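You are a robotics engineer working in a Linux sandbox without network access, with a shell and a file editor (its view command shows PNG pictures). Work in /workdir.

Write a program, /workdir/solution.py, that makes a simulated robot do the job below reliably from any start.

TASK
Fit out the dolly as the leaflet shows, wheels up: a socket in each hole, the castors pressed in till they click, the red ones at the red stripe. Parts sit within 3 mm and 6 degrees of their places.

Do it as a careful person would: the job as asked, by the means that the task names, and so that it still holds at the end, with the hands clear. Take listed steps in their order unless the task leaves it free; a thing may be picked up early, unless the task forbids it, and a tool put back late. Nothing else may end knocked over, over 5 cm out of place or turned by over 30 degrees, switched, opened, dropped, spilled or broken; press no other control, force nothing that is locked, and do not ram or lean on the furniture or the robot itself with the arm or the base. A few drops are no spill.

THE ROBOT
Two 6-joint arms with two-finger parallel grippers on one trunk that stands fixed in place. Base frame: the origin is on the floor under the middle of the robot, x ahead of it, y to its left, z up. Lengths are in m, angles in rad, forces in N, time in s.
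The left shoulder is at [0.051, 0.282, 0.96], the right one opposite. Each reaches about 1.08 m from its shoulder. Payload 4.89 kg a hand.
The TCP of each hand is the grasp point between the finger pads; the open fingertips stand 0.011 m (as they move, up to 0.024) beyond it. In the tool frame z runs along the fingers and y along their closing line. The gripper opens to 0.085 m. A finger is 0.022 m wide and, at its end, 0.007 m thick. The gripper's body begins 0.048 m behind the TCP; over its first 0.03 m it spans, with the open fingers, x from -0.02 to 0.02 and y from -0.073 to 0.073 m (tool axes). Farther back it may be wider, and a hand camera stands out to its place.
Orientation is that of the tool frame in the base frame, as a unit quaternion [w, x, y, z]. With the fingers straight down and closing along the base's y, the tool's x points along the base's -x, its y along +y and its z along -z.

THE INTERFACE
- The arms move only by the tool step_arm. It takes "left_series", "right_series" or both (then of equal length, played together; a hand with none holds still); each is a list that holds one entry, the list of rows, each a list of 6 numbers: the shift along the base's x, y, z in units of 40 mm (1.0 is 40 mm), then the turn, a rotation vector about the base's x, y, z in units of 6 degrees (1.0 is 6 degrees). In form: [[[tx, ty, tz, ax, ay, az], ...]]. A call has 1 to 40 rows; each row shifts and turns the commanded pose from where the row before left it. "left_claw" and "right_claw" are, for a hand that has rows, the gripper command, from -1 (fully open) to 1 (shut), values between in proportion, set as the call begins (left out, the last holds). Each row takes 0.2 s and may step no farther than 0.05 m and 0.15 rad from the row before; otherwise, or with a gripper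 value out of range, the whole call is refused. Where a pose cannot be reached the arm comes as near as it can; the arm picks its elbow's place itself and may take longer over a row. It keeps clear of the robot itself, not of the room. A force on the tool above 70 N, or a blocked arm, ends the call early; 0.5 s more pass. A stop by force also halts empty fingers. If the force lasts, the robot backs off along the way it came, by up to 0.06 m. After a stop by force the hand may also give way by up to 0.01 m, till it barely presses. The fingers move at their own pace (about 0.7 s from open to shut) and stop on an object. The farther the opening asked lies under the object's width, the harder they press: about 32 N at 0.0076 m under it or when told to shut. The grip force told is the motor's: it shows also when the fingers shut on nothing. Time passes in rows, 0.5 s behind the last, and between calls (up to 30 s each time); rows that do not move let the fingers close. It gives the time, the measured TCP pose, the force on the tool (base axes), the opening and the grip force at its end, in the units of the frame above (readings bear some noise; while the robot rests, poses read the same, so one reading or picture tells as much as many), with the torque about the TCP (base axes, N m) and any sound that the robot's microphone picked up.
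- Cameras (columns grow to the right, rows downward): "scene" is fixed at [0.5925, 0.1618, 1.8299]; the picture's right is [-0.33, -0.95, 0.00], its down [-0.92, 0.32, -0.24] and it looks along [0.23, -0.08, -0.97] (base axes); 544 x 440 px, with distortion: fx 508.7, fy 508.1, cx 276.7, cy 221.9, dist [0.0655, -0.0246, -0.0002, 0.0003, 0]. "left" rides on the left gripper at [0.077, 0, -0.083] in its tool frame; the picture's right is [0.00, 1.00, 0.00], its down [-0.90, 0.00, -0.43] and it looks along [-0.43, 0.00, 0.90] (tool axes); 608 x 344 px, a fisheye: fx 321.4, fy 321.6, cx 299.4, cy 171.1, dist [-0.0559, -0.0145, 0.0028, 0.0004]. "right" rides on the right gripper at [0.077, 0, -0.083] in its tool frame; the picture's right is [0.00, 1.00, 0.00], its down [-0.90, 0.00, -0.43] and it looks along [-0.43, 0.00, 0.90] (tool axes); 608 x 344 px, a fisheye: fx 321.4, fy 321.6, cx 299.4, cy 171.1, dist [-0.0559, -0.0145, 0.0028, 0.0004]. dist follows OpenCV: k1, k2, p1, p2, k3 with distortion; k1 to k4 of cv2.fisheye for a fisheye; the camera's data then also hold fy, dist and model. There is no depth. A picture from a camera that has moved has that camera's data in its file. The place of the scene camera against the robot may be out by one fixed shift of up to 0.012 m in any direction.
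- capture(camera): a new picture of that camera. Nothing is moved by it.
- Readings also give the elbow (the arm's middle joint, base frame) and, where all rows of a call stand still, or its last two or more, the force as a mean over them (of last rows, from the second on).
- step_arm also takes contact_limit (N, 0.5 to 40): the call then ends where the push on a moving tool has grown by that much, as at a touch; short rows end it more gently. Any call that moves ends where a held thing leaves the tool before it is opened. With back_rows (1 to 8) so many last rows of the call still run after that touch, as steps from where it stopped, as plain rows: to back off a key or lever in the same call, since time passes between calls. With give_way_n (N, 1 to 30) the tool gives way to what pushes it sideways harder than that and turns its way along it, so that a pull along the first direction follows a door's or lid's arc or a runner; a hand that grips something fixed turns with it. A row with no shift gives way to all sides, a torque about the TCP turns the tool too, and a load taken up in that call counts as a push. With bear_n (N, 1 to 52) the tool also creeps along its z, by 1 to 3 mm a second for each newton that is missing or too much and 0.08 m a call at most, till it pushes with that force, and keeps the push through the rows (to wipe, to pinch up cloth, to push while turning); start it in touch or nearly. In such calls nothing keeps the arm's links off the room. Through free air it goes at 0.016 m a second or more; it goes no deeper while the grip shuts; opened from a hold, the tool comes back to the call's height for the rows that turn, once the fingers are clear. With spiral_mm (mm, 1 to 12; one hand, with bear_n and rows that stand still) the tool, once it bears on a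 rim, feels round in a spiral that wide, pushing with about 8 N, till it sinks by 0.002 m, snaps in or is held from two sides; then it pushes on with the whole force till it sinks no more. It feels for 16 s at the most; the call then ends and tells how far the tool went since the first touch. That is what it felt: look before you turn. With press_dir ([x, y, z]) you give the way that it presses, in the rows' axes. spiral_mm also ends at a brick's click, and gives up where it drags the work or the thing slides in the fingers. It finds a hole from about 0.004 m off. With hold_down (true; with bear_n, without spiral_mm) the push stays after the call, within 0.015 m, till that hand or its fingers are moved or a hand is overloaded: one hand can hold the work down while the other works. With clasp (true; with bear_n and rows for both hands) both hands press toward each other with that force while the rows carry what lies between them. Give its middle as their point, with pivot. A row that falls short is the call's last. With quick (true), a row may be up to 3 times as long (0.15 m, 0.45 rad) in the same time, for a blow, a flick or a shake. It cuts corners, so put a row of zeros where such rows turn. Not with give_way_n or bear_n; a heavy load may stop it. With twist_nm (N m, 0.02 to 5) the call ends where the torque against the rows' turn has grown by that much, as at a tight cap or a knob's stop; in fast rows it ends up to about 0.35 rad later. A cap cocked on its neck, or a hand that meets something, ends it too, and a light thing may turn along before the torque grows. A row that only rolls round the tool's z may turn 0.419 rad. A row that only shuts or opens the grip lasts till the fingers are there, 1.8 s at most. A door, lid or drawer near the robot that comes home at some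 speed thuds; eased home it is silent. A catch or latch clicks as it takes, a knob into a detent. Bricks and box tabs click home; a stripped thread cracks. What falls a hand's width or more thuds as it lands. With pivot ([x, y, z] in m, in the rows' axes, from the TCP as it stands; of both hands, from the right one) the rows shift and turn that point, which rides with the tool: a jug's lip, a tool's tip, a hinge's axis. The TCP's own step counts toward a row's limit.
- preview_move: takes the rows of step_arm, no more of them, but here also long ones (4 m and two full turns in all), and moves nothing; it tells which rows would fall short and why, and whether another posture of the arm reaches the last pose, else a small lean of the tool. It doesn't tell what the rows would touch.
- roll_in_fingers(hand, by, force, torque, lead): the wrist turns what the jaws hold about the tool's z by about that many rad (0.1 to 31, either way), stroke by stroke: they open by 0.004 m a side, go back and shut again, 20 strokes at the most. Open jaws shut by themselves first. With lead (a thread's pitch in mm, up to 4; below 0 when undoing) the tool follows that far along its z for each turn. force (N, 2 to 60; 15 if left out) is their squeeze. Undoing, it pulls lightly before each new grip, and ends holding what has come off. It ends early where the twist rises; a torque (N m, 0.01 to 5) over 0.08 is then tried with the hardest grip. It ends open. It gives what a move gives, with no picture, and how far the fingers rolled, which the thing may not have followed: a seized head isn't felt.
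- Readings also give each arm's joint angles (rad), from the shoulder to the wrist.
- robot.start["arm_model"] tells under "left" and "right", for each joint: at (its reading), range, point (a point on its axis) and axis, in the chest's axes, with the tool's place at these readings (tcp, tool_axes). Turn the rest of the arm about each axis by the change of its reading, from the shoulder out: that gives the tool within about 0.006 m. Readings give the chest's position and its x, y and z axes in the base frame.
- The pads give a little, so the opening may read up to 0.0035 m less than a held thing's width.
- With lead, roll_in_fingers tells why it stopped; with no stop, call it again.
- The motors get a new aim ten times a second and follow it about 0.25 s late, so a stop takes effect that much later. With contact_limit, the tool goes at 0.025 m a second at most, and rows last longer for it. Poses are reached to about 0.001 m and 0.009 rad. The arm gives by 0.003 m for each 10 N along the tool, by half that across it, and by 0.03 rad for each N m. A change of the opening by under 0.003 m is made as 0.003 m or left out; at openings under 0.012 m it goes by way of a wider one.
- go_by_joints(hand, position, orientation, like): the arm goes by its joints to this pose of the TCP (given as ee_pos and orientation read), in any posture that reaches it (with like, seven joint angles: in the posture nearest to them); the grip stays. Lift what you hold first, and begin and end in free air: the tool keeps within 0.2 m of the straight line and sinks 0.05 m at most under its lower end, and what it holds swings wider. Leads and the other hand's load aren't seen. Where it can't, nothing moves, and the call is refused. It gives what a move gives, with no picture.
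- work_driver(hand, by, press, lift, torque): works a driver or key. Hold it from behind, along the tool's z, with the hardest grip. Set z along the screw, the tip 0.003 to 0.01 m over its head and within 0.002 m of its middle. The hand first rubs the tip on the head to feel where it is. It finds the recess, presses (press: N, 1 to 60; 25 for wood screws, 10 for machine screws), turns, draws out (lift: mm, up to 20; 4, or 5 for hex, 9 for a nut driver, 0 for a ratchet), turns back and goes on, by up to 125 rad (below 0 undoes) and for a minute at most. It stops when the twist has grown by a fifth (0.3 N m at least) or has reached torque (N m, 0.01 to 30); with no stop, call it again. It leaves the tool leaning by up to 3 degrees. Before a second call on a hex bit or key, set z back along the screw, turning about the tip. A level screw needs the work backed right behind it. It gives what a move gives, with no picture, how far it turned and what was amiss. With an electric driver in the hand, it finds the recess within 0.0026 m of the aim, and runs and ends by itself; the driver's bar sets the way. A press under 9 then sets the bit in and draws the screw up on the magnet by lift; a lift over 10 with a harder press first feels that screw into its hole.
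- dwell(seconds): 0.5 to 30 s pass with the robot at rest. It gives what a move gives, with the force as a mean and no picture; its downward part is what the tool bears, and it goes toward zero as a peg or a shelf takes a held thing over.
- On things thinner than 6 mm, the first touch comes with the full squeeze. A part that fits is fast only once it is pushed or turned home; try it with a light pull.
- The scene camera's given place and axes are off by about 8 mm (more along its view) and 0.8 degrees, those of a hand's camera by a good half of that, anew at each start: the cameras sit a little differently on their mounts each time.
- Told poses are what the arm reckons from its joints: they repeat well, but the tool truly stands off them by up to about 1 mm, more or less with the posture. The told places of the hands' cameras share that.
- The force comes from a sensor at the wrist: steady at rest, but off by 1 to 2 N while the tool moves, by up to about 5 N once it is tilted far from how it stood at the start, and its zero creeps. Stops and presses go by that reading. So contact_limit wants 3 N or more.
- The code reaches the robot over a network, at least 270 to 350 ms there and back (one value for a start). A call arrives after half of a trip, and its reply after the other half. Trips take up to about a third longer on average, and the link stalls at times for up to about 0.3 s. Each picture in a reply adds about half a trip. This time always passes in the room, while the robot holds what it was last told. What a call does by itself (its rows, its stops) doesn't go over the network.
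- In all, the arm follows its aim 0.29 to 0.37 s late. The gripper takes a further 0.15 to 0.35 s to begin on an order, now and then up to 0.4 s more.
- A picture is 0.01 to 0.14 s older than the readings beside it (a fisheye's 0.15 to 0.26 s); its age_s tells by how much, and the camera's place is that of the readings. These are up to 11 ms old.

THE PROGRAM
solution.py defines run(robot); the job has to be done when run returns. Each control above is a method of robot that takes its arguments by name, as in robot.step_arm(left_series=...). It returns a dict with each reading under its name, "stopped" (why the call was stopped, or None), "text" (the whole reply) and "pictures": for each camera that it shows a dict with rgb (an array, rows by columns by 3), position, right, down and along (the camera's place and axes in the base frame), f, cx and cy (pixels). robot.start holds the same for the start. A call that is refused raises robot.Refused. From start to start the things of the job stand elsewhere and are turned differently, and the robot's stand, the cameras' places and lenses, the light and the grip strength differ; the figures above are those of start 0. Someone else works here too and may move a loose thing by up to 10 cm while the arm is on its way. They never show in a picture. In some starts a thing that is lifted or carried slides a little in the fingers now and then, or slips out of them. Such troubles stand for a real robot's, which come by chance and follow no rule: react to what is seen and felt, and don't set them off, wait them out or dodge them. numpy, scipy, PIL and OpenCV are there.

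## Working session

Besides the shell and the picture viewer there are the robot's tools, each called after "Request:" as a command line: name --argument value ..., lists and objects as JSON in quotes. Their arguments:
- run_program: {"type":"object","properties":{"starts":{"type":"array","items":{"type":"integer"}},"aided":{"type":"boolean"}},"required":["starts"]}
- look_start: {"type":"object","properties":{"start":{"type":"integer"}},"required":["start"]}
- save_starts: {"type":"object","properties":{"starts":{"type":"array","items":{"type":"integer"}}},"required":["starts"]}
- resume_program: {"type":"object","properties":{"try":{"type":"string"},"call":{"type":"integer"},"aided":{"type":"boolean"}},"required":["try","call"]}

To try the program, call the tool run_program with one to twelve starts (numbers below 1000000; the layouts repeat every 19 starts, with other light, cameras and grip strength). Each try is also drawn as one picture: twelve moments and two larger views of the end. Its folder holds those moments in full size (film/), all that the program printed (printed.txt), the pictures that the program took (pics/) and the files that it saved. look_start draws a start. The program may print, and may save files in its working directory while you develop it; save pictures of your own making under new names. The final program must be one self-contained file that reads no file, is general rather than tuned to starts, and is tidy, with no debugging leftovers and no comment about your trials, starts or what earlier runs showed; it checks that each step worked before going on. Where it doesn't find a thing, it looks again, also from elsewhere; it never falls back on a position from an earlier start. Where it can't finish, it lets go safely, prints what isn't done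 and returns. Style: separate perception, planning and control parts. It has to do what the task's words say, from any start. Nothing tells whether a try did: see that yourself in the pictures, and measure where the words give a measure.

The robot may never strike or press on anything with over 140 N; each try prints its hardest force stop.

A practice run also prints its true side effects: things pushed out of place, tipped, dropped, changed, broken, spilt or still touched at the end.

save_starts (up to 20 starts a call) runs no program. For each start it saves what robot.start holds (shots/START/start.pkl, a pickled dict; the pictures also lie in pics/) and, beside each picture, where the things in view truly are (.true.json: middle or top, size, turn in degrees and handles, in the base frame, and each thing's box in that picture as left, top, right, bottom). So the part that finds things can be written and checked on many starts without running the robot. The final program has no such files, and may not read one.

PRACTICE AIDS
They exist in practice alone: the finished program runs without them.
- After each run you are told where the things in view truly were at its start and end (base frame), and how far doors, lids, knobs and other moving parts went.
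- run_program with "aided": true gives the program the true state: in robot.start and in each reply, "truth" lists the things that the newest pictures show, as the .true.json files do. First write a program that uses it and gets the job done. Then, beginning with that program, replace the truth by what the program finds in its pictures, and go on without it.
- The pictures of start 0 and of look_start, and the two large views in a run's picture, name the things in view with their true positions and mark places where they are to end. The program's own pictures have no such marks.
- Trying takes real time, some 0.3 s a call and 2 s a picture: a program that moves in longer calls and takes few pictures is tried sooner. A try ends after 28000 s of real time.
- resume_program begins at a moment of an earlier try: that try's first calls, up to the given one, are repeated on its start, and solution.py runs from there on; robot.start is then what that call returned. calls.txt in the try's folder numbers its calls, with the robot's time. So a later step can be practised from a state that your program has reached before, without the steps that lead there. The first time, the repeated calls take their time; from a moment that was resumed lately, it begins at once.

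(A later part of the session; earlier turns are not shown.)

View /workdir/v/s0.png

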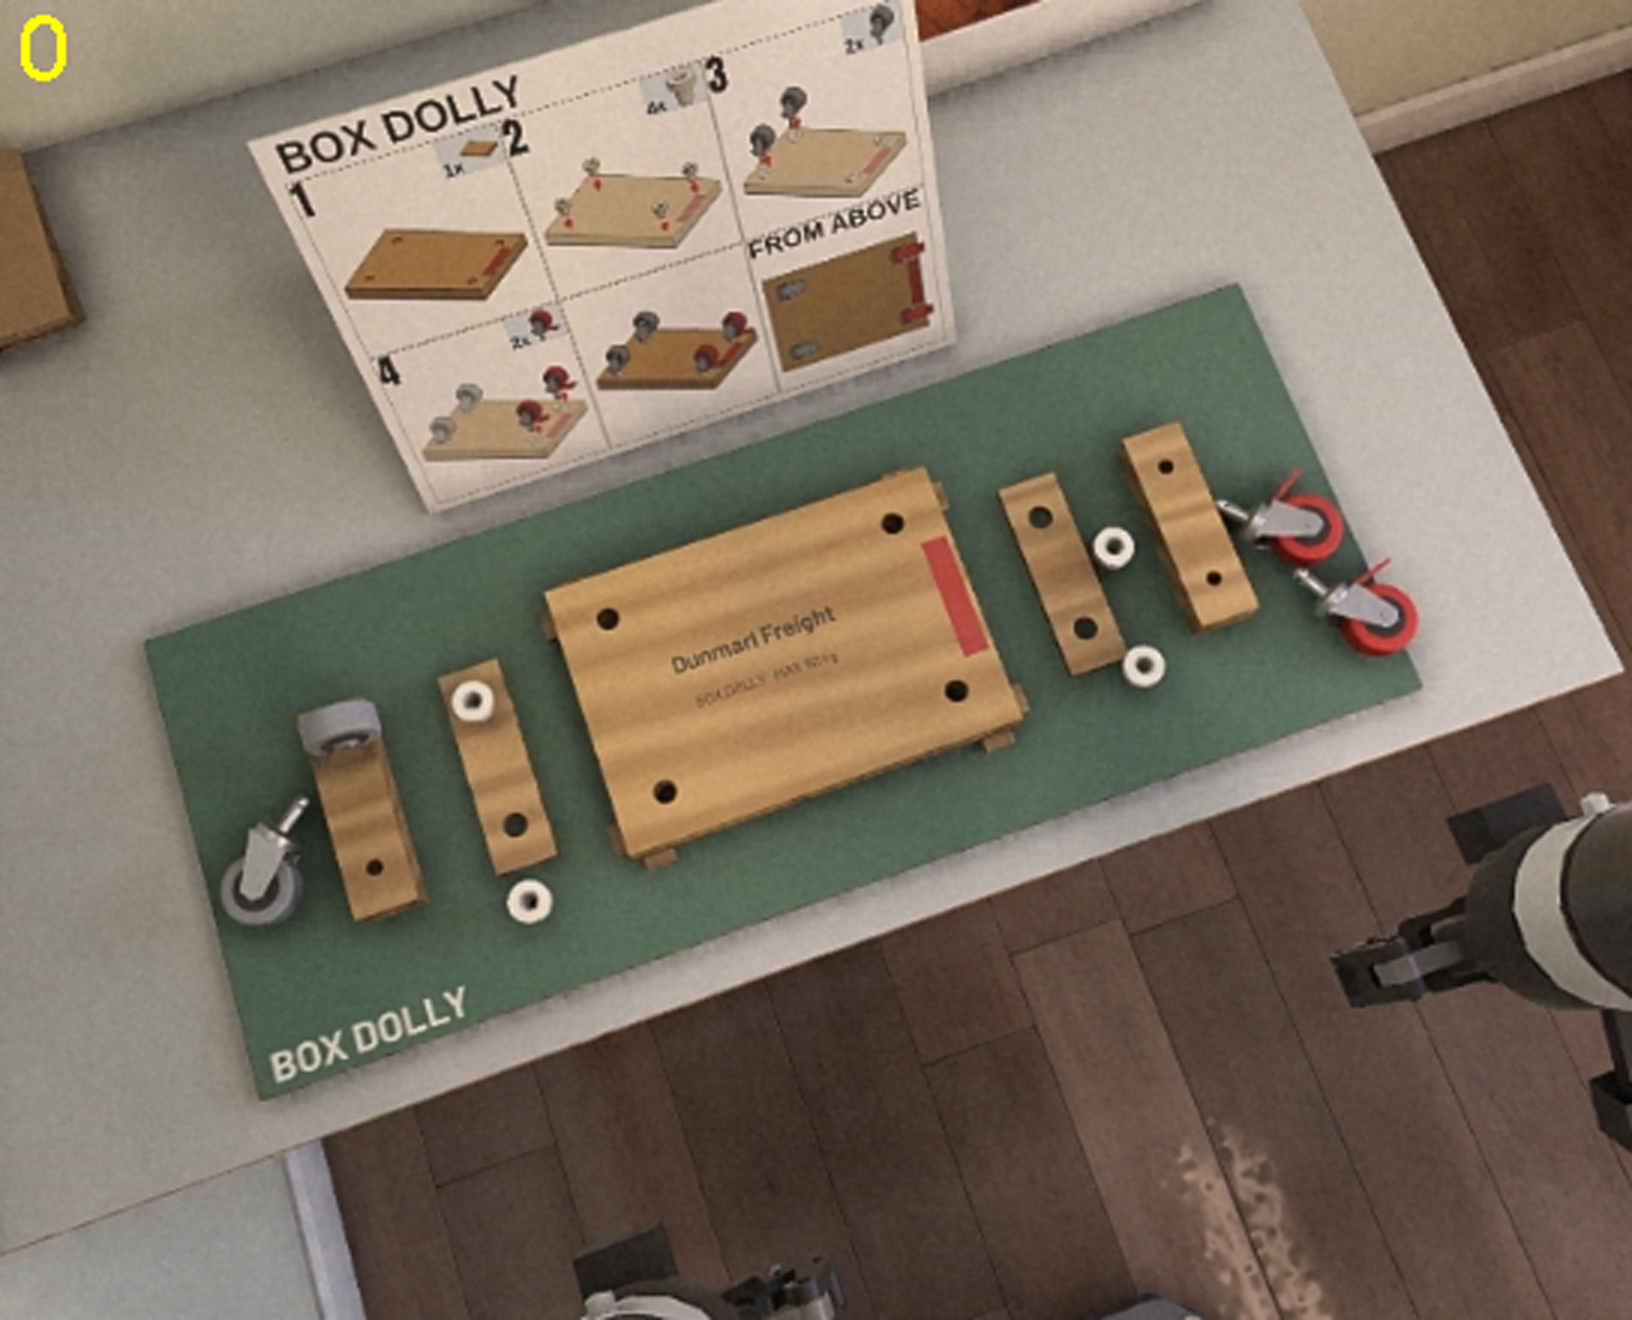

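View /workdir/v/scenes0.png

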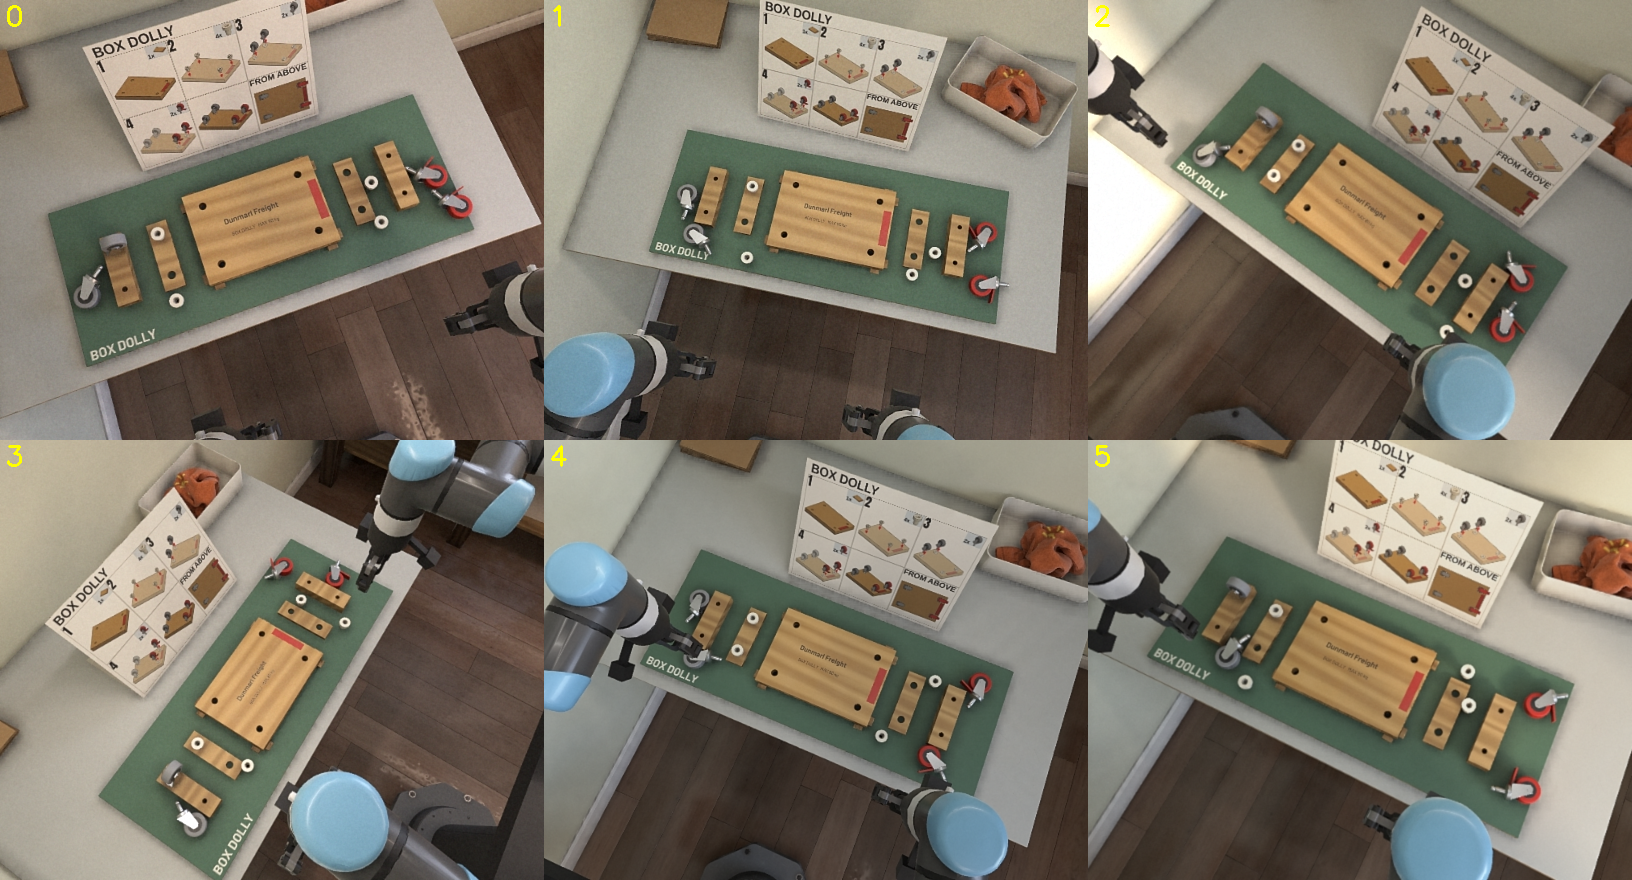

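View /workdir/v/scenes6.png

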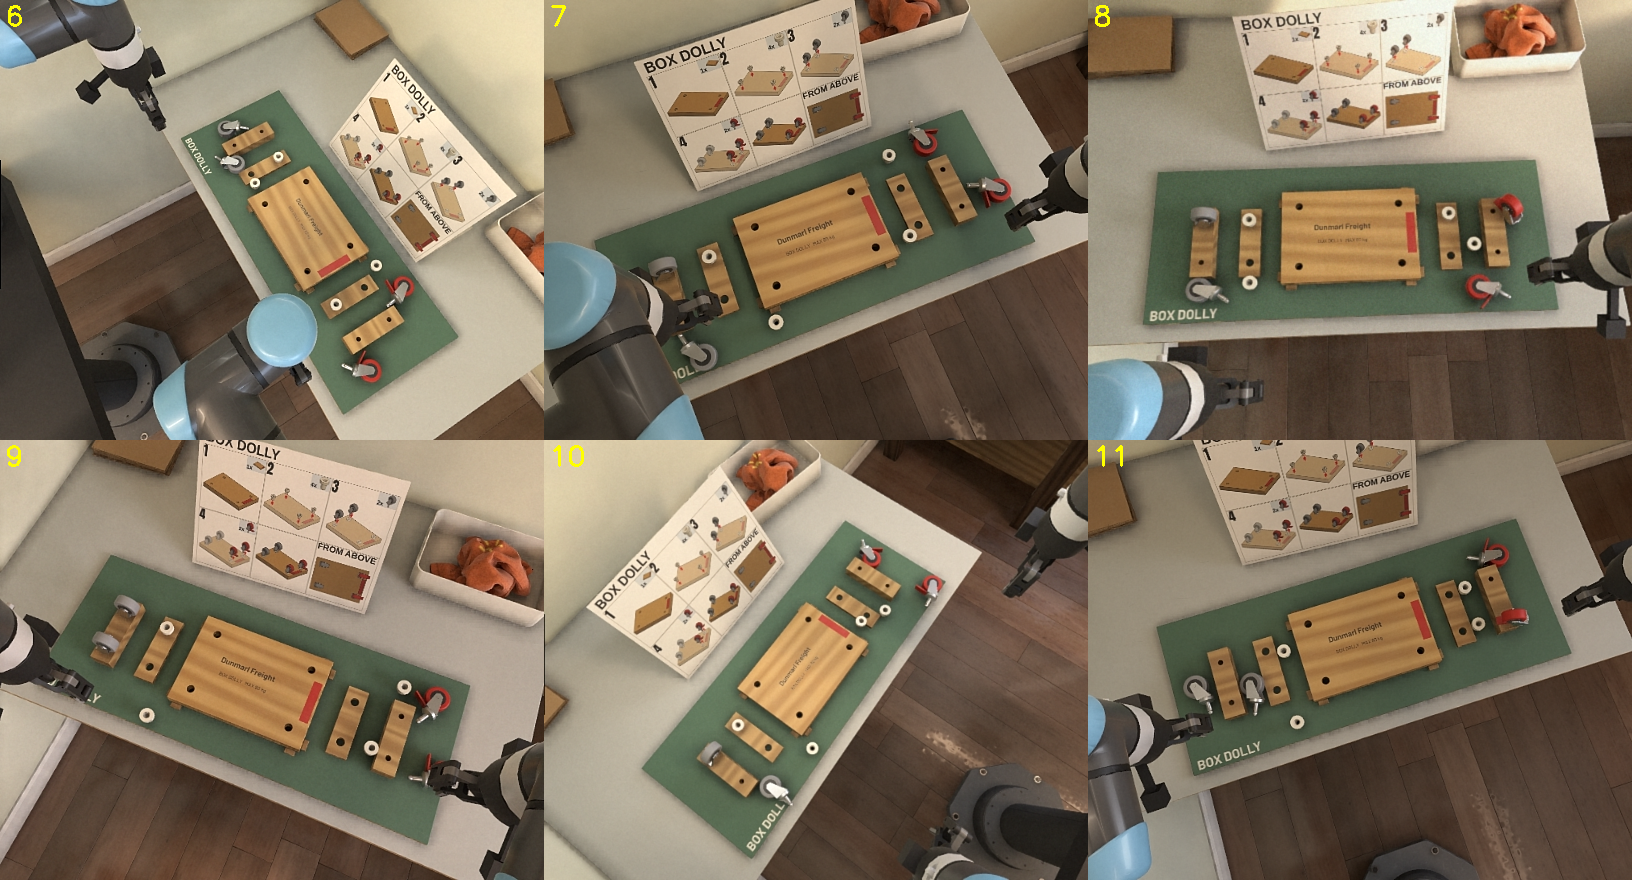

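View /workdir/v/scenes12.png

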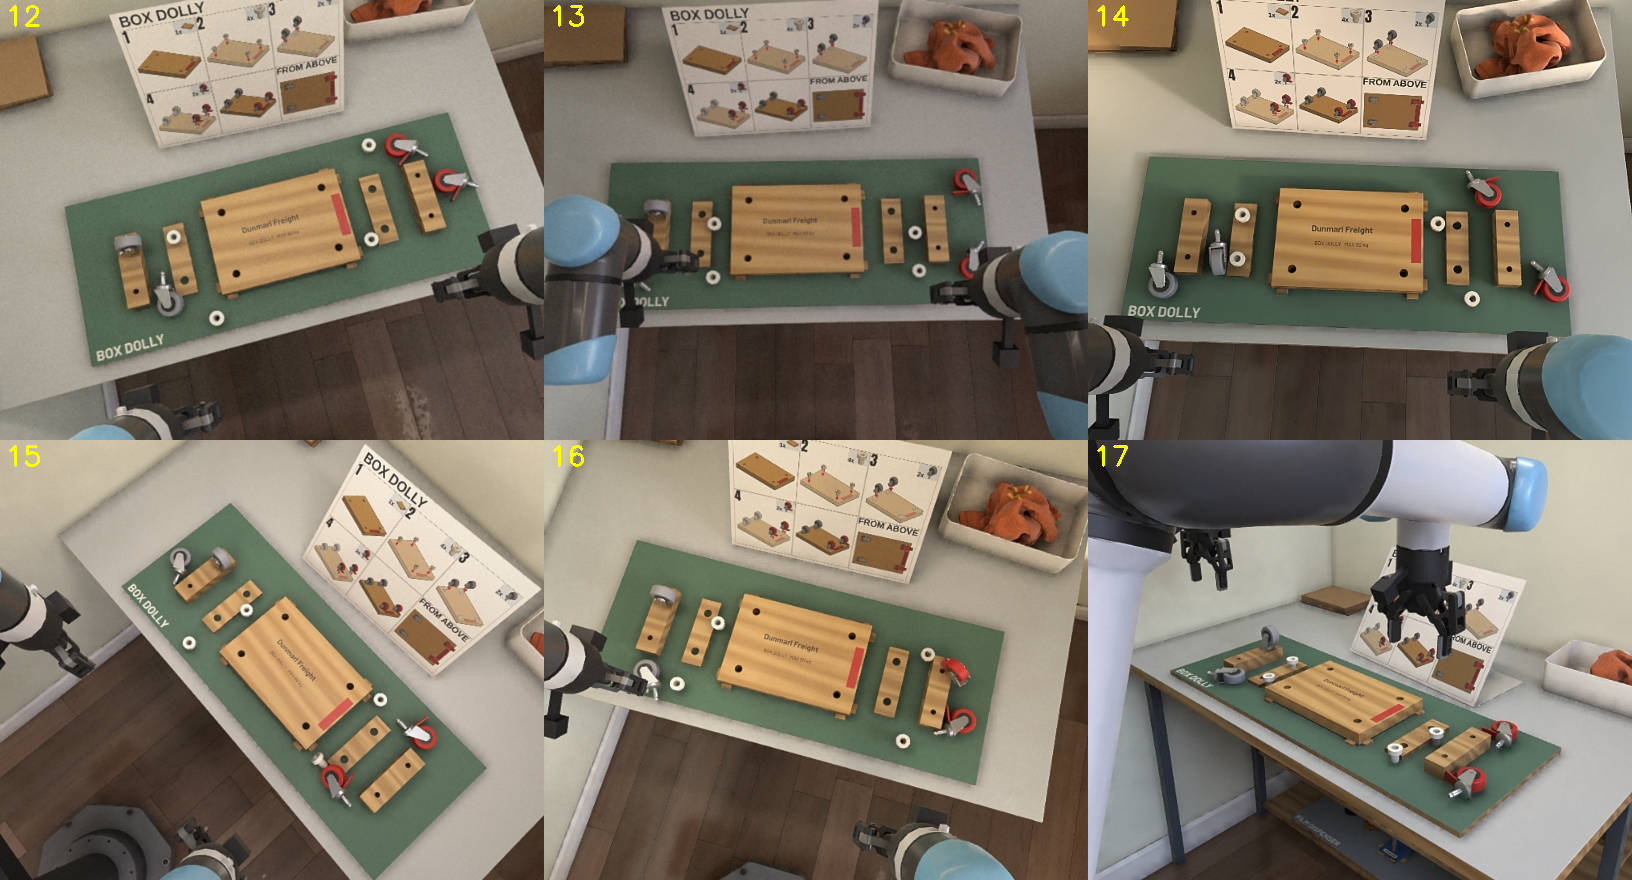

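```bash
cd /workdir; python3 -c "
import pickle,json,numpy as np
for i in range(19):
    s=pickle.load(open(f'shots/{i}/start.pkl','rb'))
    print('==',i,'L',s['left_ee_pos'],s['left_orientation'],'R',s['right_ee_pos'],s['right_orientation'],'chest',s['chest position'],'cam',s['pictures']['scene']['position'],s['pictures']['scene']['along'], s['pictures']['left']['f'], s['pictures']['left']['rgb'].shape,s['pictures']['left']['model'])
    seen={}
    for c in ['scene','left','right']:
        for t in json.load(open(f'shots/{i}/pics/000_{c}.true.json'))['things']:
            seen[(t['name'],tuple(t['centre']))]=t
    for t in seen.values(): print('   ',t['name'],t['centre'],t['yaw'],t['tilt'],t['foot_top_z'], [k for k in t if k not in ('name','centre','size','yaw','tilt','foot_top_z','box')])
"
```

```text
== 0 L [0.4976, 0.2581, 1.0912] [0.0, 0.001, 1.0, 0.0] R [0.5406, -0.1478, 1.0714] [0.0, 0.001, 1.0, 0.0] chest [-0.0, 0.0, 0.9599] cam [0.5925 0.1618 1.8299] [ 0.2288 -0.0789 -0.9703] 321.4 (344, 608, 3) fisheye
    castor socket [0.895, 0.315, 0.767] -90.0 0 [0.752, 0.782] []
    castor socket [0.748, 0.318, 0.767] -165.0 0 [0.752, 0.782] []
    castor socket [0.851, -0.152, 0.767] 50.0 0 [0.752, 0.782] []
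    castor socket [0.762, -0.139, 0.767] 12.0 0 [0.752, 0.782] []
    grey castor [0.895, 0.399, 0.801] -90.0 0 [0.756, 0.847] []
    grey castor [0.834, 0.474, 0.768] -142.0 91 [0.751, 0.785] []
    red braked castor [0.838, -0.28, 0.767] -49.0 91 [0.75, 0.785] []
    red braked castor [0.76, -0.308, 0.767] -65.0 91 [0.75, 0.785] []
== 1 L [0.5416, 0.1453, 1.0658] [0.0, 0.0, 1.0, 0.0] R [0.5208, -0.207, 1.0684] [0.0, 0.0, 1.0, 0.0] chest [-0.0, 0.0, 0.96] cam [ 0.6269 -0.0809  1.8057] [ 0.254   0.0518 -0.9658] 321.4 (344, 608, 3) fisheye
    castor socket [0.945, 0.165, 0.767] -90.0 0 [0.752, 0.782] []
    castor socket [0.765, 0.133, 0.767] -10.0 0 [0.752, 0.782] []
    castor socket [0.87, -0.31, 0.767] -26.0 0 [0.752, 0.782] []
    castor socket [0.806, -0.264, 0.767] 113.0 0 [0.752, 0.782] []
    grey castor [0.873, 0.321, 0.768] 84.0 91 [0.751, 0.785] []
    grey castor [0.783, 0.262, 0.768] 131.0 91 [0.751, 0.785] []
    red braked castor [0.937, -0.41, 0.767] 45.0 91 [0.75, 0.785] []
    red braked castor [0.812, -0.45, 0.767] -178.0 91 [0.75, 0.785] []
== 2 L [0.6934, 0.3965, 1.0495] [-0.001, 0.001, 1.0, 0.0] R [0.6504, -0.2121, 1.0664] [0.0, 0.001, 1.0, 0.0] chest [0.0001, 0.0, 0.9601] cam [ 0.6232 -0.114   1.7806] [ 0.2133  0.1592 -0.9639] 321.4 (344, 608, 3) fisheye
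    castor socket [0.895, 0.265, 0.767] -90.0 0 [0.752, 0.782] []
    castor socket [0.805, 0.265, 0.767] -90.0 0 [0.752, 0.782] []
    castor socket [0.859, -0.213, 0.767] -82.0 0 [0.752, 0.782] []
    castor socket [0.748, -0.24, 0.767] -150.0 0 [0.752, 0.782] []
    grey castor [0.895, 0.349, 0.801] -90.0 0 [0.756, 0.847] []
    grey castor [0.764, 0.411, 0.774] -145.0 107 [0.745, 0.804] []
    red braked castor [0.951, -0.298, 0.767] -46.0 91 [0.75, 0.785] []
    red braked castor [0.842, -0.337, 0.767] -95.0 91 [0.75, 0.785] []
    dolly deck [0.855, 0.05, 0.766] -90.0 0 [0.752, 0.78] []
== 3 L [0.5596, 0.2288, 1.1033] [-0.001, 0.0, 1.0, 0.0] R [0.6812, -0.2494, 1.0444] [0.0, 0.0, 1.0, 0.0] chest [-0.0002, 0.0, 0.96] cam [0.6111 0.2612 1.749 ] [ 0.1799 -0.2939 -0.9388] 321.4 (344, 608, 3) fisheye
    castor socket [0.845, 0.215, 0.767] -90.0 0 [0.752, 0.782] []
    castor socket [0.716, 0.195, 0.767] 109.0 0 [0.752, 0.782] []
    castor socket [0.836, -0.252, 0.767] 58.0 0 [0.752, 0.782] []
    castor socket [0.701, -0.254, 0.767] -18.0 0 [0.752, 0.782] []
    grey castor [0.845, 0.299, 0.801] -90.0 0 [0.756, 0.847] []
    grey castor [0.765, 0.354, 0.768] -115.0 91 [0.751, 0.785] []
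    red braked castor [0.949, -0.31, 0.767] -34.0 91 [0.75, 0.785] []
    red braked castor [0.789, -0.383, 0.767] -174.0 91 [0.75, 0.785] []
    dolly deck [0.805, 0.0, 0.766] -90.0 0 [0.752, 0.78] []
    green work board [0.805, 0.0, 0.761] -90.0 0 [0.74, 0.782] []
== 4 L [0.6758, 0.3063, 1.0447] [0.0, 0.001, 1.0, 0.0] R [0.5792, -0.1965, 1.0284] [0.0, 0.001, 1.0, 0.0] chest [0.0, 0.0, 0.9602] cam [ 0.5882 -0.0253  1.7834] [ 0.2289  0.0976 -0.9685] 321.4 (344, 608, 3) fisheye
    castor socket [0.845, 0.265, 0.767] -90.0 0 [0.752, 0.782] []
    castor socket [0.755, 0.265, 0.767] -90.0 0 [0.752, 0.782] []
    castor socket [0.87, -0.206, 0.767] -27.0 0 [0.752, 0.782] []
    castor socket [0.698, -0.134, 0.767] 82.0 0 [0.752, 0.782] []
    grey castor [0.821, 0.415, 0.768] 74.0 91 [0.751, 0.785] []
    grey castor [0.703, 0.336, 0.768] -172.0 91 [0.751, 0.785] []
    red braked castor [0.891, -0.298, 0.767] 71.0 91 [0.75, 0.785] []
    red braked castor [0.681, -0.263, 0.767] 132.0 91 [0.75, 0.785] []
    dolly deck [0.805, 0.05, 0.766] -90.0 0 [0.752, 0.78] []
    green work board [0.805, 0.05, 0.761] -90.0 0 [0.74, 0.782] []
== 5 L [0.667, 0.3509, 1.0487] [0.0, 0.001, 1.0, 0.0] R [0.5427, -0.1394, 1.0632] [0.0, 0.0, 1.0, 0.0] chest [0.0, 0.0001, 0.9601] cam [ 0.5294 -0.092   1.7489] [ 0.3001  0.1437 -0.943 ] 321.4 (344, 608, 3) fisheye
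    castor socket [0.845, 0.315, 0.767] -90.0 0 [0.752, 0.782] []
    castor socket [0.673, 0.292, 0.767] -46.0 0 [0.752, 0.782] []
    castor socket [0.895, -0.119, 0.767] 28.0 0 [0.752, 0.782] []
    castor socket [0.828, -0.148, 0.767] 107.0 0 [0.752, 0.782] []
    grey castor [0.845, 0.399, 0.801] -90.0 0 [0.756, 0.847] []
    grey castor [0.726, 0.352, 0.768] -115.0 91 [0.751, 0.785] []
    red braked castor [0.899, -0.292, 0.767] -147.0 91 [0.75, 0.785] []
    red braked castor [0.723, -0.29, 0.767] 12.0 91 [0.75, 0.785] []
    dolly deck [0.805, 0.1, 0.766] -90.0 0 [0.752, 0.78] []
    green work board [0.805, 0.1, 0.761] -90.0 0 [0.74, 0.782] []
== 6 L [0.5861, 0.2837, 1.0995] [0.0, 0.001, 1.0, -0.001] R [0.5826, -0.2347, 1.0452] [0.0, 0.001, 1.0, 0.0] chest [0.0001, 0.0, 0.9601] cam [ 0.5604 -0.2752  1.7561] [ 0.1743  0.2927 -0.9402] 321.4 (344, 608, 3) fisheye
    castor socket [0.845, 0.215, 0.767] -90.0 0 [0.752, 0.782] []
    castor socket [0.747, 0.177, 0.767] -131.0 0 [0.752, 0.782] []
    castor socket [0.898, -0.185, 0.767] 0.0 0 [0.752, 0.782] []
    castor socket [0.755, -0.215, 0.767] -90.0 0 [0.752, 0.782] []
    grey castor [0.78, 0.366, 0.768] -131.0 91 [0.751, 0.785] []
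    grey castor [0.721, 0.278, 0.768] 26.0 91 [0.75, 0.785] []
    red braked castor [0.907, -0.261, 0.767] 95.0 91 [0.75, 0.785] []
    red braked castor [0.731, -0.363, 0.767] 37.0 91 [0.75, 0.785] []
    dolly deck [0.805, 0.0, 0.766] -90.0 0 [0.752, 0.78] []
    green work board [0.805, 0.0, 0.761] -90.0 0 [0.74, 0.782] []
== 7 L [0.6687, 0.396, 1.1025] [0.001, 0.001, 1.0, -0.001] R [0.6468, -0.1695, 1.0172] [0.0, 0.001, 1.0, 0.001] chest [-0.0001, -0.0003, 0.9598] cam [0.5485 0.2389 1.744 ] [ 0.2836 -0.1122 -0.9524] 321.4 (344, 608, 3) fisheye
    castor socket [0.845, 0.365, 0.767] -90.0 0 [0.752, 0.782] []
    castor socket [0.672, 0.283, 0.767] 125.0 0 [0.752, 0.782] []
    castor socket [0.919, -0.067, 0.767] 147.0 0 [0.752, 0.782] []
    castor socket [0.736, -0.033, 0.767] 158.0 0 [0.752, 0.782] []
    grey castor [0.845, 0.449, 0.801] -90.0 0 [0.756, 0.847] []
    grey castor [0.682, 0.442, 0.768] -73.0 91 [0.751, 0.785] []
    red braked castor [0.938, -0.162, 0.767] -96.0 91 [0.75, 0.785] []
    red braked castor [0.765, -0.233, 0.767] 159.0 91 [0.75, 0.785] []
    dolly deck [0.805, 0.15, 0.766] -90.0 0 [0.752, 0.78] []
    green work board [0.805, 0.15, 0.761] -90.0 0 [0.74, 0.782] []
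== 8 L [0.5123, 0.2284, 1.0907] [0.001, 0.0, 1.0, 0.0] R [0.6559, -0.2873, 1.0342] [0.0, 0.0, 1.0, 0.0] chest [-0.0002, -0.0001, 0.9599] cam [0.5409 0.0338 1.7571] [ 0.2944 -0.0108 -0.9556] 321.4 (344, 608, 3) fisheye
    castor socket [0.845, 0.265, 0.767] -90.0 0 [0.752, 0.782] []
    castor socket [0.709, 0.259, 0.767] -92.0 0 [0.752, 0.782] []
    castor socket [0.845, -0.165, 0.767] -90.0 0 [0.752, 0.782] []
    castor socket [0.775, -0.213, 0.767] -179.0 0 [0.752, 0.782] []
    grey castor [0.845, 0.349, 0.801] -90.0 0 [0.756, 0.847] []
    grey castor [0.69, 0.347, 0.768] 145.0 91 [0.751, 0.785] []
    red braked castor [0.845, -0.289, 0.794] 37.0 11 [0.743, 0.845] []
    red braked castor [0.671, -0.231, 0.767] 147.0 91 [0.75, 0.785] []
== 9 L [0.6093, 0.2203, 1.0429] [0.0, 0.0, 1.0, 0.0] R [0.6656, -0.3819, 1.0994] [0.0, 0.0, 1.0, -0.001] chest [-0.0001, -0.0, 0.9599] cam [ 0.5172 -0.1657  1.7408] [ 0.3321  0.1324 -0.9339] 321.4 (344, 608, 3) fisheye
    castor socket [0.845, 0.215, 0.767] -90.0 0 [0.752, 0.782] []
    castor socket [0.656, 0.165, 0.767] 171.0 0 [0.752, 0.782] []
    castor socket [0.908, -0.298, 0.767] 101.0 0 [0.752, 0.782] []
    castor socket [0.762, -0.274, 0.767] 53.0 0 [0.752, 0.782] []
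    grey castor [0.845, 0.299, 0.801] -90.0 0 [0.756, 0.847] []
    grey castor [0.755, 0.299, 0.801] -90.0 0 [0.756, 0.847] []
    red braked castor [0.897, -0.354, 0.767] 58.0 91 [0.75, 0.785] []
    red braked castor [0.766, -0.398, 0.767] 16.0 91 [0.75, 0.785] []
    dolly deck [0.805, 0.0, 0.766] -90.0 0 [0.752, 0.78] []
    green work board [0.805, 0.0, 0.761] -90.0 0 [0.74, 0.782] []
== 10 L [0.517, 0.3015, 1.0705] [0.0, 0.0, 1.0, 0.0] R [0.6264, -0.204, 1.098] [0.0, 0.0, 1.0, 0.0] chest [-0.0002, 0.0001, 0.9601] cam [0.7118 0.2905 1.7453] [ 0.1612 -0.2316 -0.9594] 321.4 (344, 608, 3) fisheye
    castor socket [0.945, 0.315, 0.767] -90.0 0 [0.752, 0.782] []
    castor socket [0.766, 0.254, 0.767] 70.0 0 [0.752, 0.782] []
    castor socket [0.855, -0.085, 0.767] -28.0 0 [0.752, 0.782] []
    castor socket [0.821, -0.148, 0.767] -90.0 0 [0.752, 0.782] []
    grey castor [0.945, 0.399, 0.801] -90.0 0 [0.756, 0.847] []
    grey castor [0.774, 0.384, 0.768] 75.0 91 [0.751, 0.785] []
    red braked castor [0.949, -0.275, 0.767] -135.0 91 [0.75, 0.785] []
    red braked castor [0.762, -0.268, 0.767] 7.0 91 [0.75, 0.785] []
== 11 L [0.6801, 0.3005, 1.0459] [0.001, 0.0, 1.0, 0.001] R [0.6884, -0.4164, 1.0207] [0.0, 0.0, 1.0, 0.0] chest [0.0, -0.0001, 0.9602] cam [0.5705 0.0406 1.7928] [ 0.1983 -0.0648 -0.978 ] 321.4 (344, 608, 3) fisheye
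    castor socket [0.829, 0.125, 0.767] 71.0 0 [0.752, 0.782] []
    castor socket [0.673, 0.141, 0.767] 105.0 0 [0.752, 0.782] []
    castor socket [0.845, -0.299, 0.767] -113.0 0 [0.752, 0.782] []
    castor socket [0.757, -0.298, 0.767] 104.0 0 [0.752, 0.782] []
    grey castor [0.792, 0.322, 0.768] 93.0 91 [0.751, 0.785] []
    grey castor [0.762, 0.217, 0.768] 68.0 88 [0.746, 0.79] []
    red braked castor [0.909, -0.38, 0.767] -26.0 91 [0.75, 0.785] []
    red braked castor [0.742, -0.365, 0.798] 74.0 21 [0.744, 0.853] []
== 12 L [0.534, 0.1705, 1.0903] [0.0, 0.001, 1.0, 0.0] R [0.6042, -0.2746, 1.1035] [0.0, 0.001, 1.0, -0.001] chest [0.0001, -0.0, 0.96] cam [0.6046 0.0052 1.7687] [ 0.1986 -0.0519 -0.9787] 321.4 (344, 608, 3) fisheye
    castor socket [0.845, 0.165, 0.767] -90.0 0 [0.752, 0.782] []
    castor socket [0.663, 0.116, 0.767] -58.0 0 [0.752, 0.782] []
    castor socket [0.936, -0.281, 0.767] -77.0 0 [0.752, 0.782] []
    castor socket [0.738, -0.227, 0.767] 142.0 0 [0.752, 0.782] []
    grey castor [0.845, 0.249, 0.801] -90.0 0 [0.756, 0.847] []
    grey castor [0.736, 0.2, 0.771] -101.0 97 [0.744, 0.797] []
    red braked castor [0.905, -0.353, 0.767] 135.0 91 [0.75, 0.785] []
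    red braked castor [0.805, -0.432, 0.767] 144.0 91 [0.75, 0.785] []
== 13 L [0.6804, 0.2666, 1.0402] [0.0, 0.0, 1.0, 0.0] R [0.6205, -0.2224, 1.0953] [0.0, 0.0, 1.0, 0.0] chest [-0.0, 0.0001, 0.9602] cam [0.5606 0.0121 1.8153] [ 0.24   -0.0043 -0.9708] 321.4 (344, 608, 3) fisheye
    castor socket [0.818, 0.233, 0.767] -142.0 0 [0.752, 0.782] []
    castor socket [0.699, 0.232, 0.767] -54.0 0 [0.752, 0.782] []
    castor socket [0.79, -0.212, 0.767] 5.0 0 [0.752, 0.782] []
    castor socket [0.705, -0.215, 0.767] -95.0 0 [0.752, 0.782] []
    grey castor [0.845, 0.349, 0.801] -90.0 0 [0.756, 0.847] []
    grey castor [0.696, 0.409, 0.768] 139.0 91 [0.751, 0.785] []
    red braked castor [0.894, -0.337, 0.767] 102.0 91 [0.75, 0.785] []
    red braked castor [0.725, -0.349, 0.767] -129.0 91 [0.75, 0.785] []
    dolly deck [0.805, 0.05, 0.766] -90.0 0 [0.752, 0.78] []
    green work board [0.805, 0.05, 0.761] -90.0 0 [0.74, 0.782] []
== 14 L [0.5496, 0.3121, 0.9999] [0.0, 0.001, 1.0, 0.0] R [0.5374, -0.1576, 1.1052] [0.0, 0.001, 1.0, 0.001] chest [0.0002, 0.0001, 0.9599] cam [0.5241 0.0183 1.7814] [ 0.3056  0.0076 -0.9521] 321.4 (344, 608, 3) fisheye
    castor socket [0.845, 0.265, 0.767] -90.0 0 [0.752, 0.782] []
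    castor socket [0.755, 0.265, 0.767] -90.0 0 [0.752, 0.782] []
    castor socket [0.842, -0.124, 0.767] 179.0 0 [0.752, 0.782] []
    castor socket [0.695, -0.188, 0.767] -167.0 0 [0.752, 0.782] []
    grey castor [0.768, 0.305, 0.777] -141.0 97 [0.743, 0.81] []
    grey castor [0.722, 0.405, 0.768] -90.0 91 [0.751, 0.785] []
    red braked castor [0.929, -0.222, 0.767] -63.0 91 [0.75, 0.785] []
    red braked castor [0.732, -0.331, 0.767] 141.0 91 [0.75, 0.785] []
    dolly deck [0.805, 0.05, 0.766] -90.0 0 [0.752, 0.78] []
    green work board [0.805, 0.05, 0.761] -90.0 0 [0.74, 0.782] []
== 15 L [0.56, 0.2374, 1.042] [0.001, 0.001, 1.0, 0.0] R [0.5327, -0.1751, 1.0206] [0.0, 0.001, 1.0, 0.0] chest [0.0002, -0.0001, 0.96] cam [ 0.6765 -0.1338  1.7577] [ 0.1587  0.18   -0.9708] 321.4 (344, 608, 3) fisheye
    castor socket [0.865, 0.179, 0.767] 39.0 0 [0.752, 0.782] []
    castor socket [0.717, 0.205, 0.767] 20.0 0 [0.752, 0.782] []
    castor socket [0.95, -0.173, 0.767] -179.0 0 [0.752, 0.782] []
    castor socket [0.763, -0.185, 0.763] -179.0 72 [0.742, 0.784] []
    grey castor [0.895, 0.299, 0.801] -90.0 0 [0.756, 0.847] []
    grey castor [0.816, 0.373, 0.768] 115.0 91 [0.751, 0.785] []
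    red braked castor [0.969, -0.273, 0.767] 2.0 91 [0.75, 0.785] []
    red braked castor [0.764, -0.246, 0.778] 4.0 100 [0.74, 0.816] []
    dolly deck [0.855, 0.0, 0.766] -90.0 0 [0.752, 0.78] []
== 16 L [0.6308, 0.2893, 1.0236] [0.0, 0.0, 1.0, 0.0] R [0.5233, -0.1996, 1.0766] [-0.001, -0.001, 1.0, 0.001] chest [-0.0, -0.0001, 0.96] cam [ 0.586  -0.0739  1.7536] [ 0.2217  0.0627 -0.9731] 321.4 (344, 608, 3) fisheye
    castor socket [0.825, 0.231, 0.767] 126.0 0 [0.752, 0.782] []
    castor socket [0.675, 0.273, 0.767] 67.0 0 [0.752, 0.782] []
    castor socket [0.873, -0.224, 0.767] -40.0 0 [0.752, 0.782] []
    castor socket [0.681, -0.213, 0.767] -127.0 0 [0.752, 0.782] []
    grey castor [0.845, 0.349, 0.801] -90.0 0 [0.756, 0.847] []
    grey castor [0.667, 0.337, 0.768] 116.0 91 [0.751, 0.785] []
    red braked castor [0.848, -0.282, 0.794] 56.0 12 [0.742, 0.846] []
    red braked castor [0.75, -0.305, 0.767] 27.0 91 [0.75, 0.785] []
    dolly deck [0.805, 0.05, 0.766] -90.0 0 [0.752, 0.78] []
    green work board [0.805, 0.05, 0.761] -90.0 0 [0.74, 0.782] []
== 17 L [0.6435, 0.3757, 1.021] [-0.001, 0.0, 1.0, 0.0] R [0.6577, -0.1628, 1.0323] [0.0, 0.0, 1.0, 0.001] chest [-0.0001, 0.0, 0.96] cam [-0.0084 -0.6691  1.3664] [ 0.6556  0.6315 -0.414 ] 321.4 (344, 608, 3) fisheye
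    castor socket [0.845, 0.365, 0.767] -90.0 0 [0.752, 0.782] []
    castor socket [0.745, 0.331, 0.767] 33.0 0 [0.752, 0.782] []
    castor socket [0.814, -0.098, 0.767] -172.0 0 [0.752, 0.782] []
    castor socket [0.714, -0.078, 0.767] 83.0 0 [0.752, 0.782] []
    grey castor [0.845, 0.449, 0.801] -90.0 0 [0.756, 0.847] []
    grey castor [0.699, 0.432, 0.768] 20.0 91 [0.751, 0.785] []
    red braked castor [0.907, -0.18, 0.767] 98.0 91 [0.75, 0.785] []
    red braked castor [0.726, -0.217, 0.767] 80.0 91 [0.75, 0.785] []
    dolly deck [0.805, 0.15, 0.766] -90.0 0 [0.752, 0.78] []
    green work board [0.805, 0.15, 0.761] -90.0 0 [0.74, 0.782] []
== 18 L [0.5773, 0.31, 1.0538] [0.0, 0.0, 1.0, -0.001] R [0.6696, -0.292, 1.0554] [0.0, 0.0, 1.0, 0.0] chest [-0.0001, -0.0001, 0.9602] cam [0.5052 0.0527 1.7367] [ 0.3325 -0.0425 -0.9421] 321.4 (344, 608, 3) fisheye
    castor socket [0.845, 0.265, 0.767] -90.0 0 [0.752, 0.782] []
    castor socket [0.662, 0.25, 0.767] 180.0 0 [0.752, 0.782] []
    castor socket [0.897, -0.233, 0.767] 70.0 0 [0.752, 0.782] []
    castor socket [0.76, -0.207, 0.767] 93.0 0 [0.752, 0.782] []
    grey castor [0.845, 0.349, 0.801] -90.0 0 [0.756, 0.847] []
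    grey castor [0.696, 0.334, 0.768] 165.0 91 [0.751, 0.785] []
    red braked castor [0.764, -0.313, 0.767] 144.0 91 [0.75, 0.785] []
    red braked castor [0.677, -0.285, 0.767] 128.0 91 [0.75, 0.785] []
    dolly deck [0.805, 0.05, 0.766] -90.0 0 [0.752, 0.78] []
```

Request:
look_start --start 15

```text
t: 0.0
left_ee_pos: [0.56, 0.2374, 1.042]
left_orientation: [0.001, 0.001, 1.0, 0.0]
left_contact_force: [0.0, 0.0, 0.0]
left_moment: [0.0, 0.0, 0.0]
left_grip_width: 0.0852
left_gripper_force: 0.1
left_joint angles: [0.094, 0.084, 0.0, 1.745, 1.829, 1.571, 0.094]
left_elbow: [0.095, 0.4102, 1.384]
right_ee_pos: [0.5327, -0.1751, 1.0206]
right_orientation: [0.0, 0.001, 1.0, 0.0]
right_contact_force: [0.0, 0.0, 0.0]
right_moment: [0.0, 0.0, 0.0]
right_grip_width: 0.0852
right_gripper_force: 0.0
right_joint angles: [0.225, 0.099, 0.0, 1.782, 1.883, 1.571, 0.225]
right_elbow: [0.1003, -0.404, 1.3831]
chest position: [0.0002, -0.0001, 0.96]
chest axes: [[1.0, -0.0004, 0.0], [0.0004, 1.0, 0.0], [0.0, 0.0, 1.0]]
pictures: runs/002_start15/pics/000_scene.png, runs/002_start15/pics/000_right.png, runs/002_start15/pics/000_left.png
```

View /workdir/runs/002_start15/pics/000_scene.png

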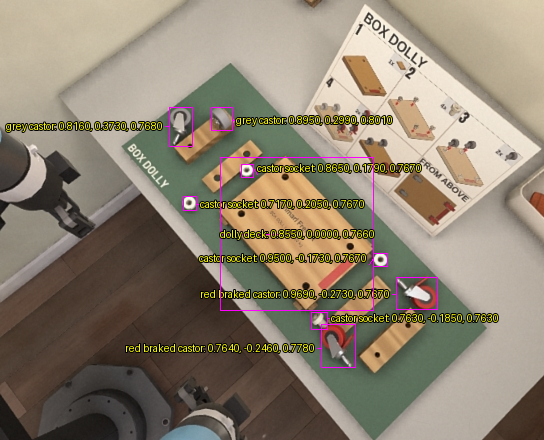

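```bash
cd /workdir; python3 -c "
import pickle,cv2,numpy as np,json
ims=[]
for i,(x0,y0,x1,y1) in [(15,(90,60,500,440)),(17,(70,150,500,420)),(14,(30,140,500,340)),(8,(30,140,500,340))]:
    s=pickle.load(open(f'shots/{i}/start.pkl','rb'))
    im=s['pictures']['scene']['rgb'][y0:y1,x0:x1,::-1].copy()
    cv2.imwrite(f'v/s{i}.png',cv2.resize(im,None,fx=3.5,fy=3.5,interpolation=cv2.INTER_CUBIC))
for c in ['scene','left','right']:
  for t in json.load(open(f'shots/3/pics/000_{c}.true.json'))['things']:
    if 'castor' not in t['name']: print(t)
"
```

```text
{'name': 'dolly deck', 'centre': [0.805, 0.0, 0.766], 'size': [0.29, 0.2, 0.028], 'yaw': -90.0, 'tilt': 0, 'foot_top_z': [0.752, 0.78], 'box': [195, 177, 323, 311]}
{'name': 'green work board', 'centre': [0.805, 0.0, 0.761], 'size': [0.86, 0.34, 0.042], 'yaw': -90.0, 'tilt': 0, 'foot_top_z': [0.74, 0.782], 'box': [97, 97, 395, 445]}
{'name': 'dolly deck', 'centre': [0.805, 0.0, 0.766], 'size': [0.29, 0.2, 0.028], 'yaw': -90.0, 'tilt': 0, 'foot_top_z': [0.752, 0.78], 'box': [88, 179, 255, 286]}
{'name': 'green work board', 'centre': [0.805, 0.0, 0.761], 'size': [0.86, 0.34, 0.042], 'yaw': -90.0, 'tilt': 0, 'foot_top_z': [0.74, 0.782], 'box': [10, 138, 429, 293]}
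{'name': 'dolly deck', 'centre': [0.805, 0.0, 0.766], 'size': [0.29, 0.2, 0.028], 'yaw': -90.0, 'tilt': 0, 'foot_top_z': [0.752, 0.78], 'box': [365, 113, 550, 254]}
{'name': 'green work board', 'centre': [0.805, 0.0, 0.761], 'size': [0.86, 0.34, 0.042], 'yaw': -90.0, 'tilt': 0, 'foot_top_z': [0.74, 0.782], 'box': [153, 65, 615, 268]}
```

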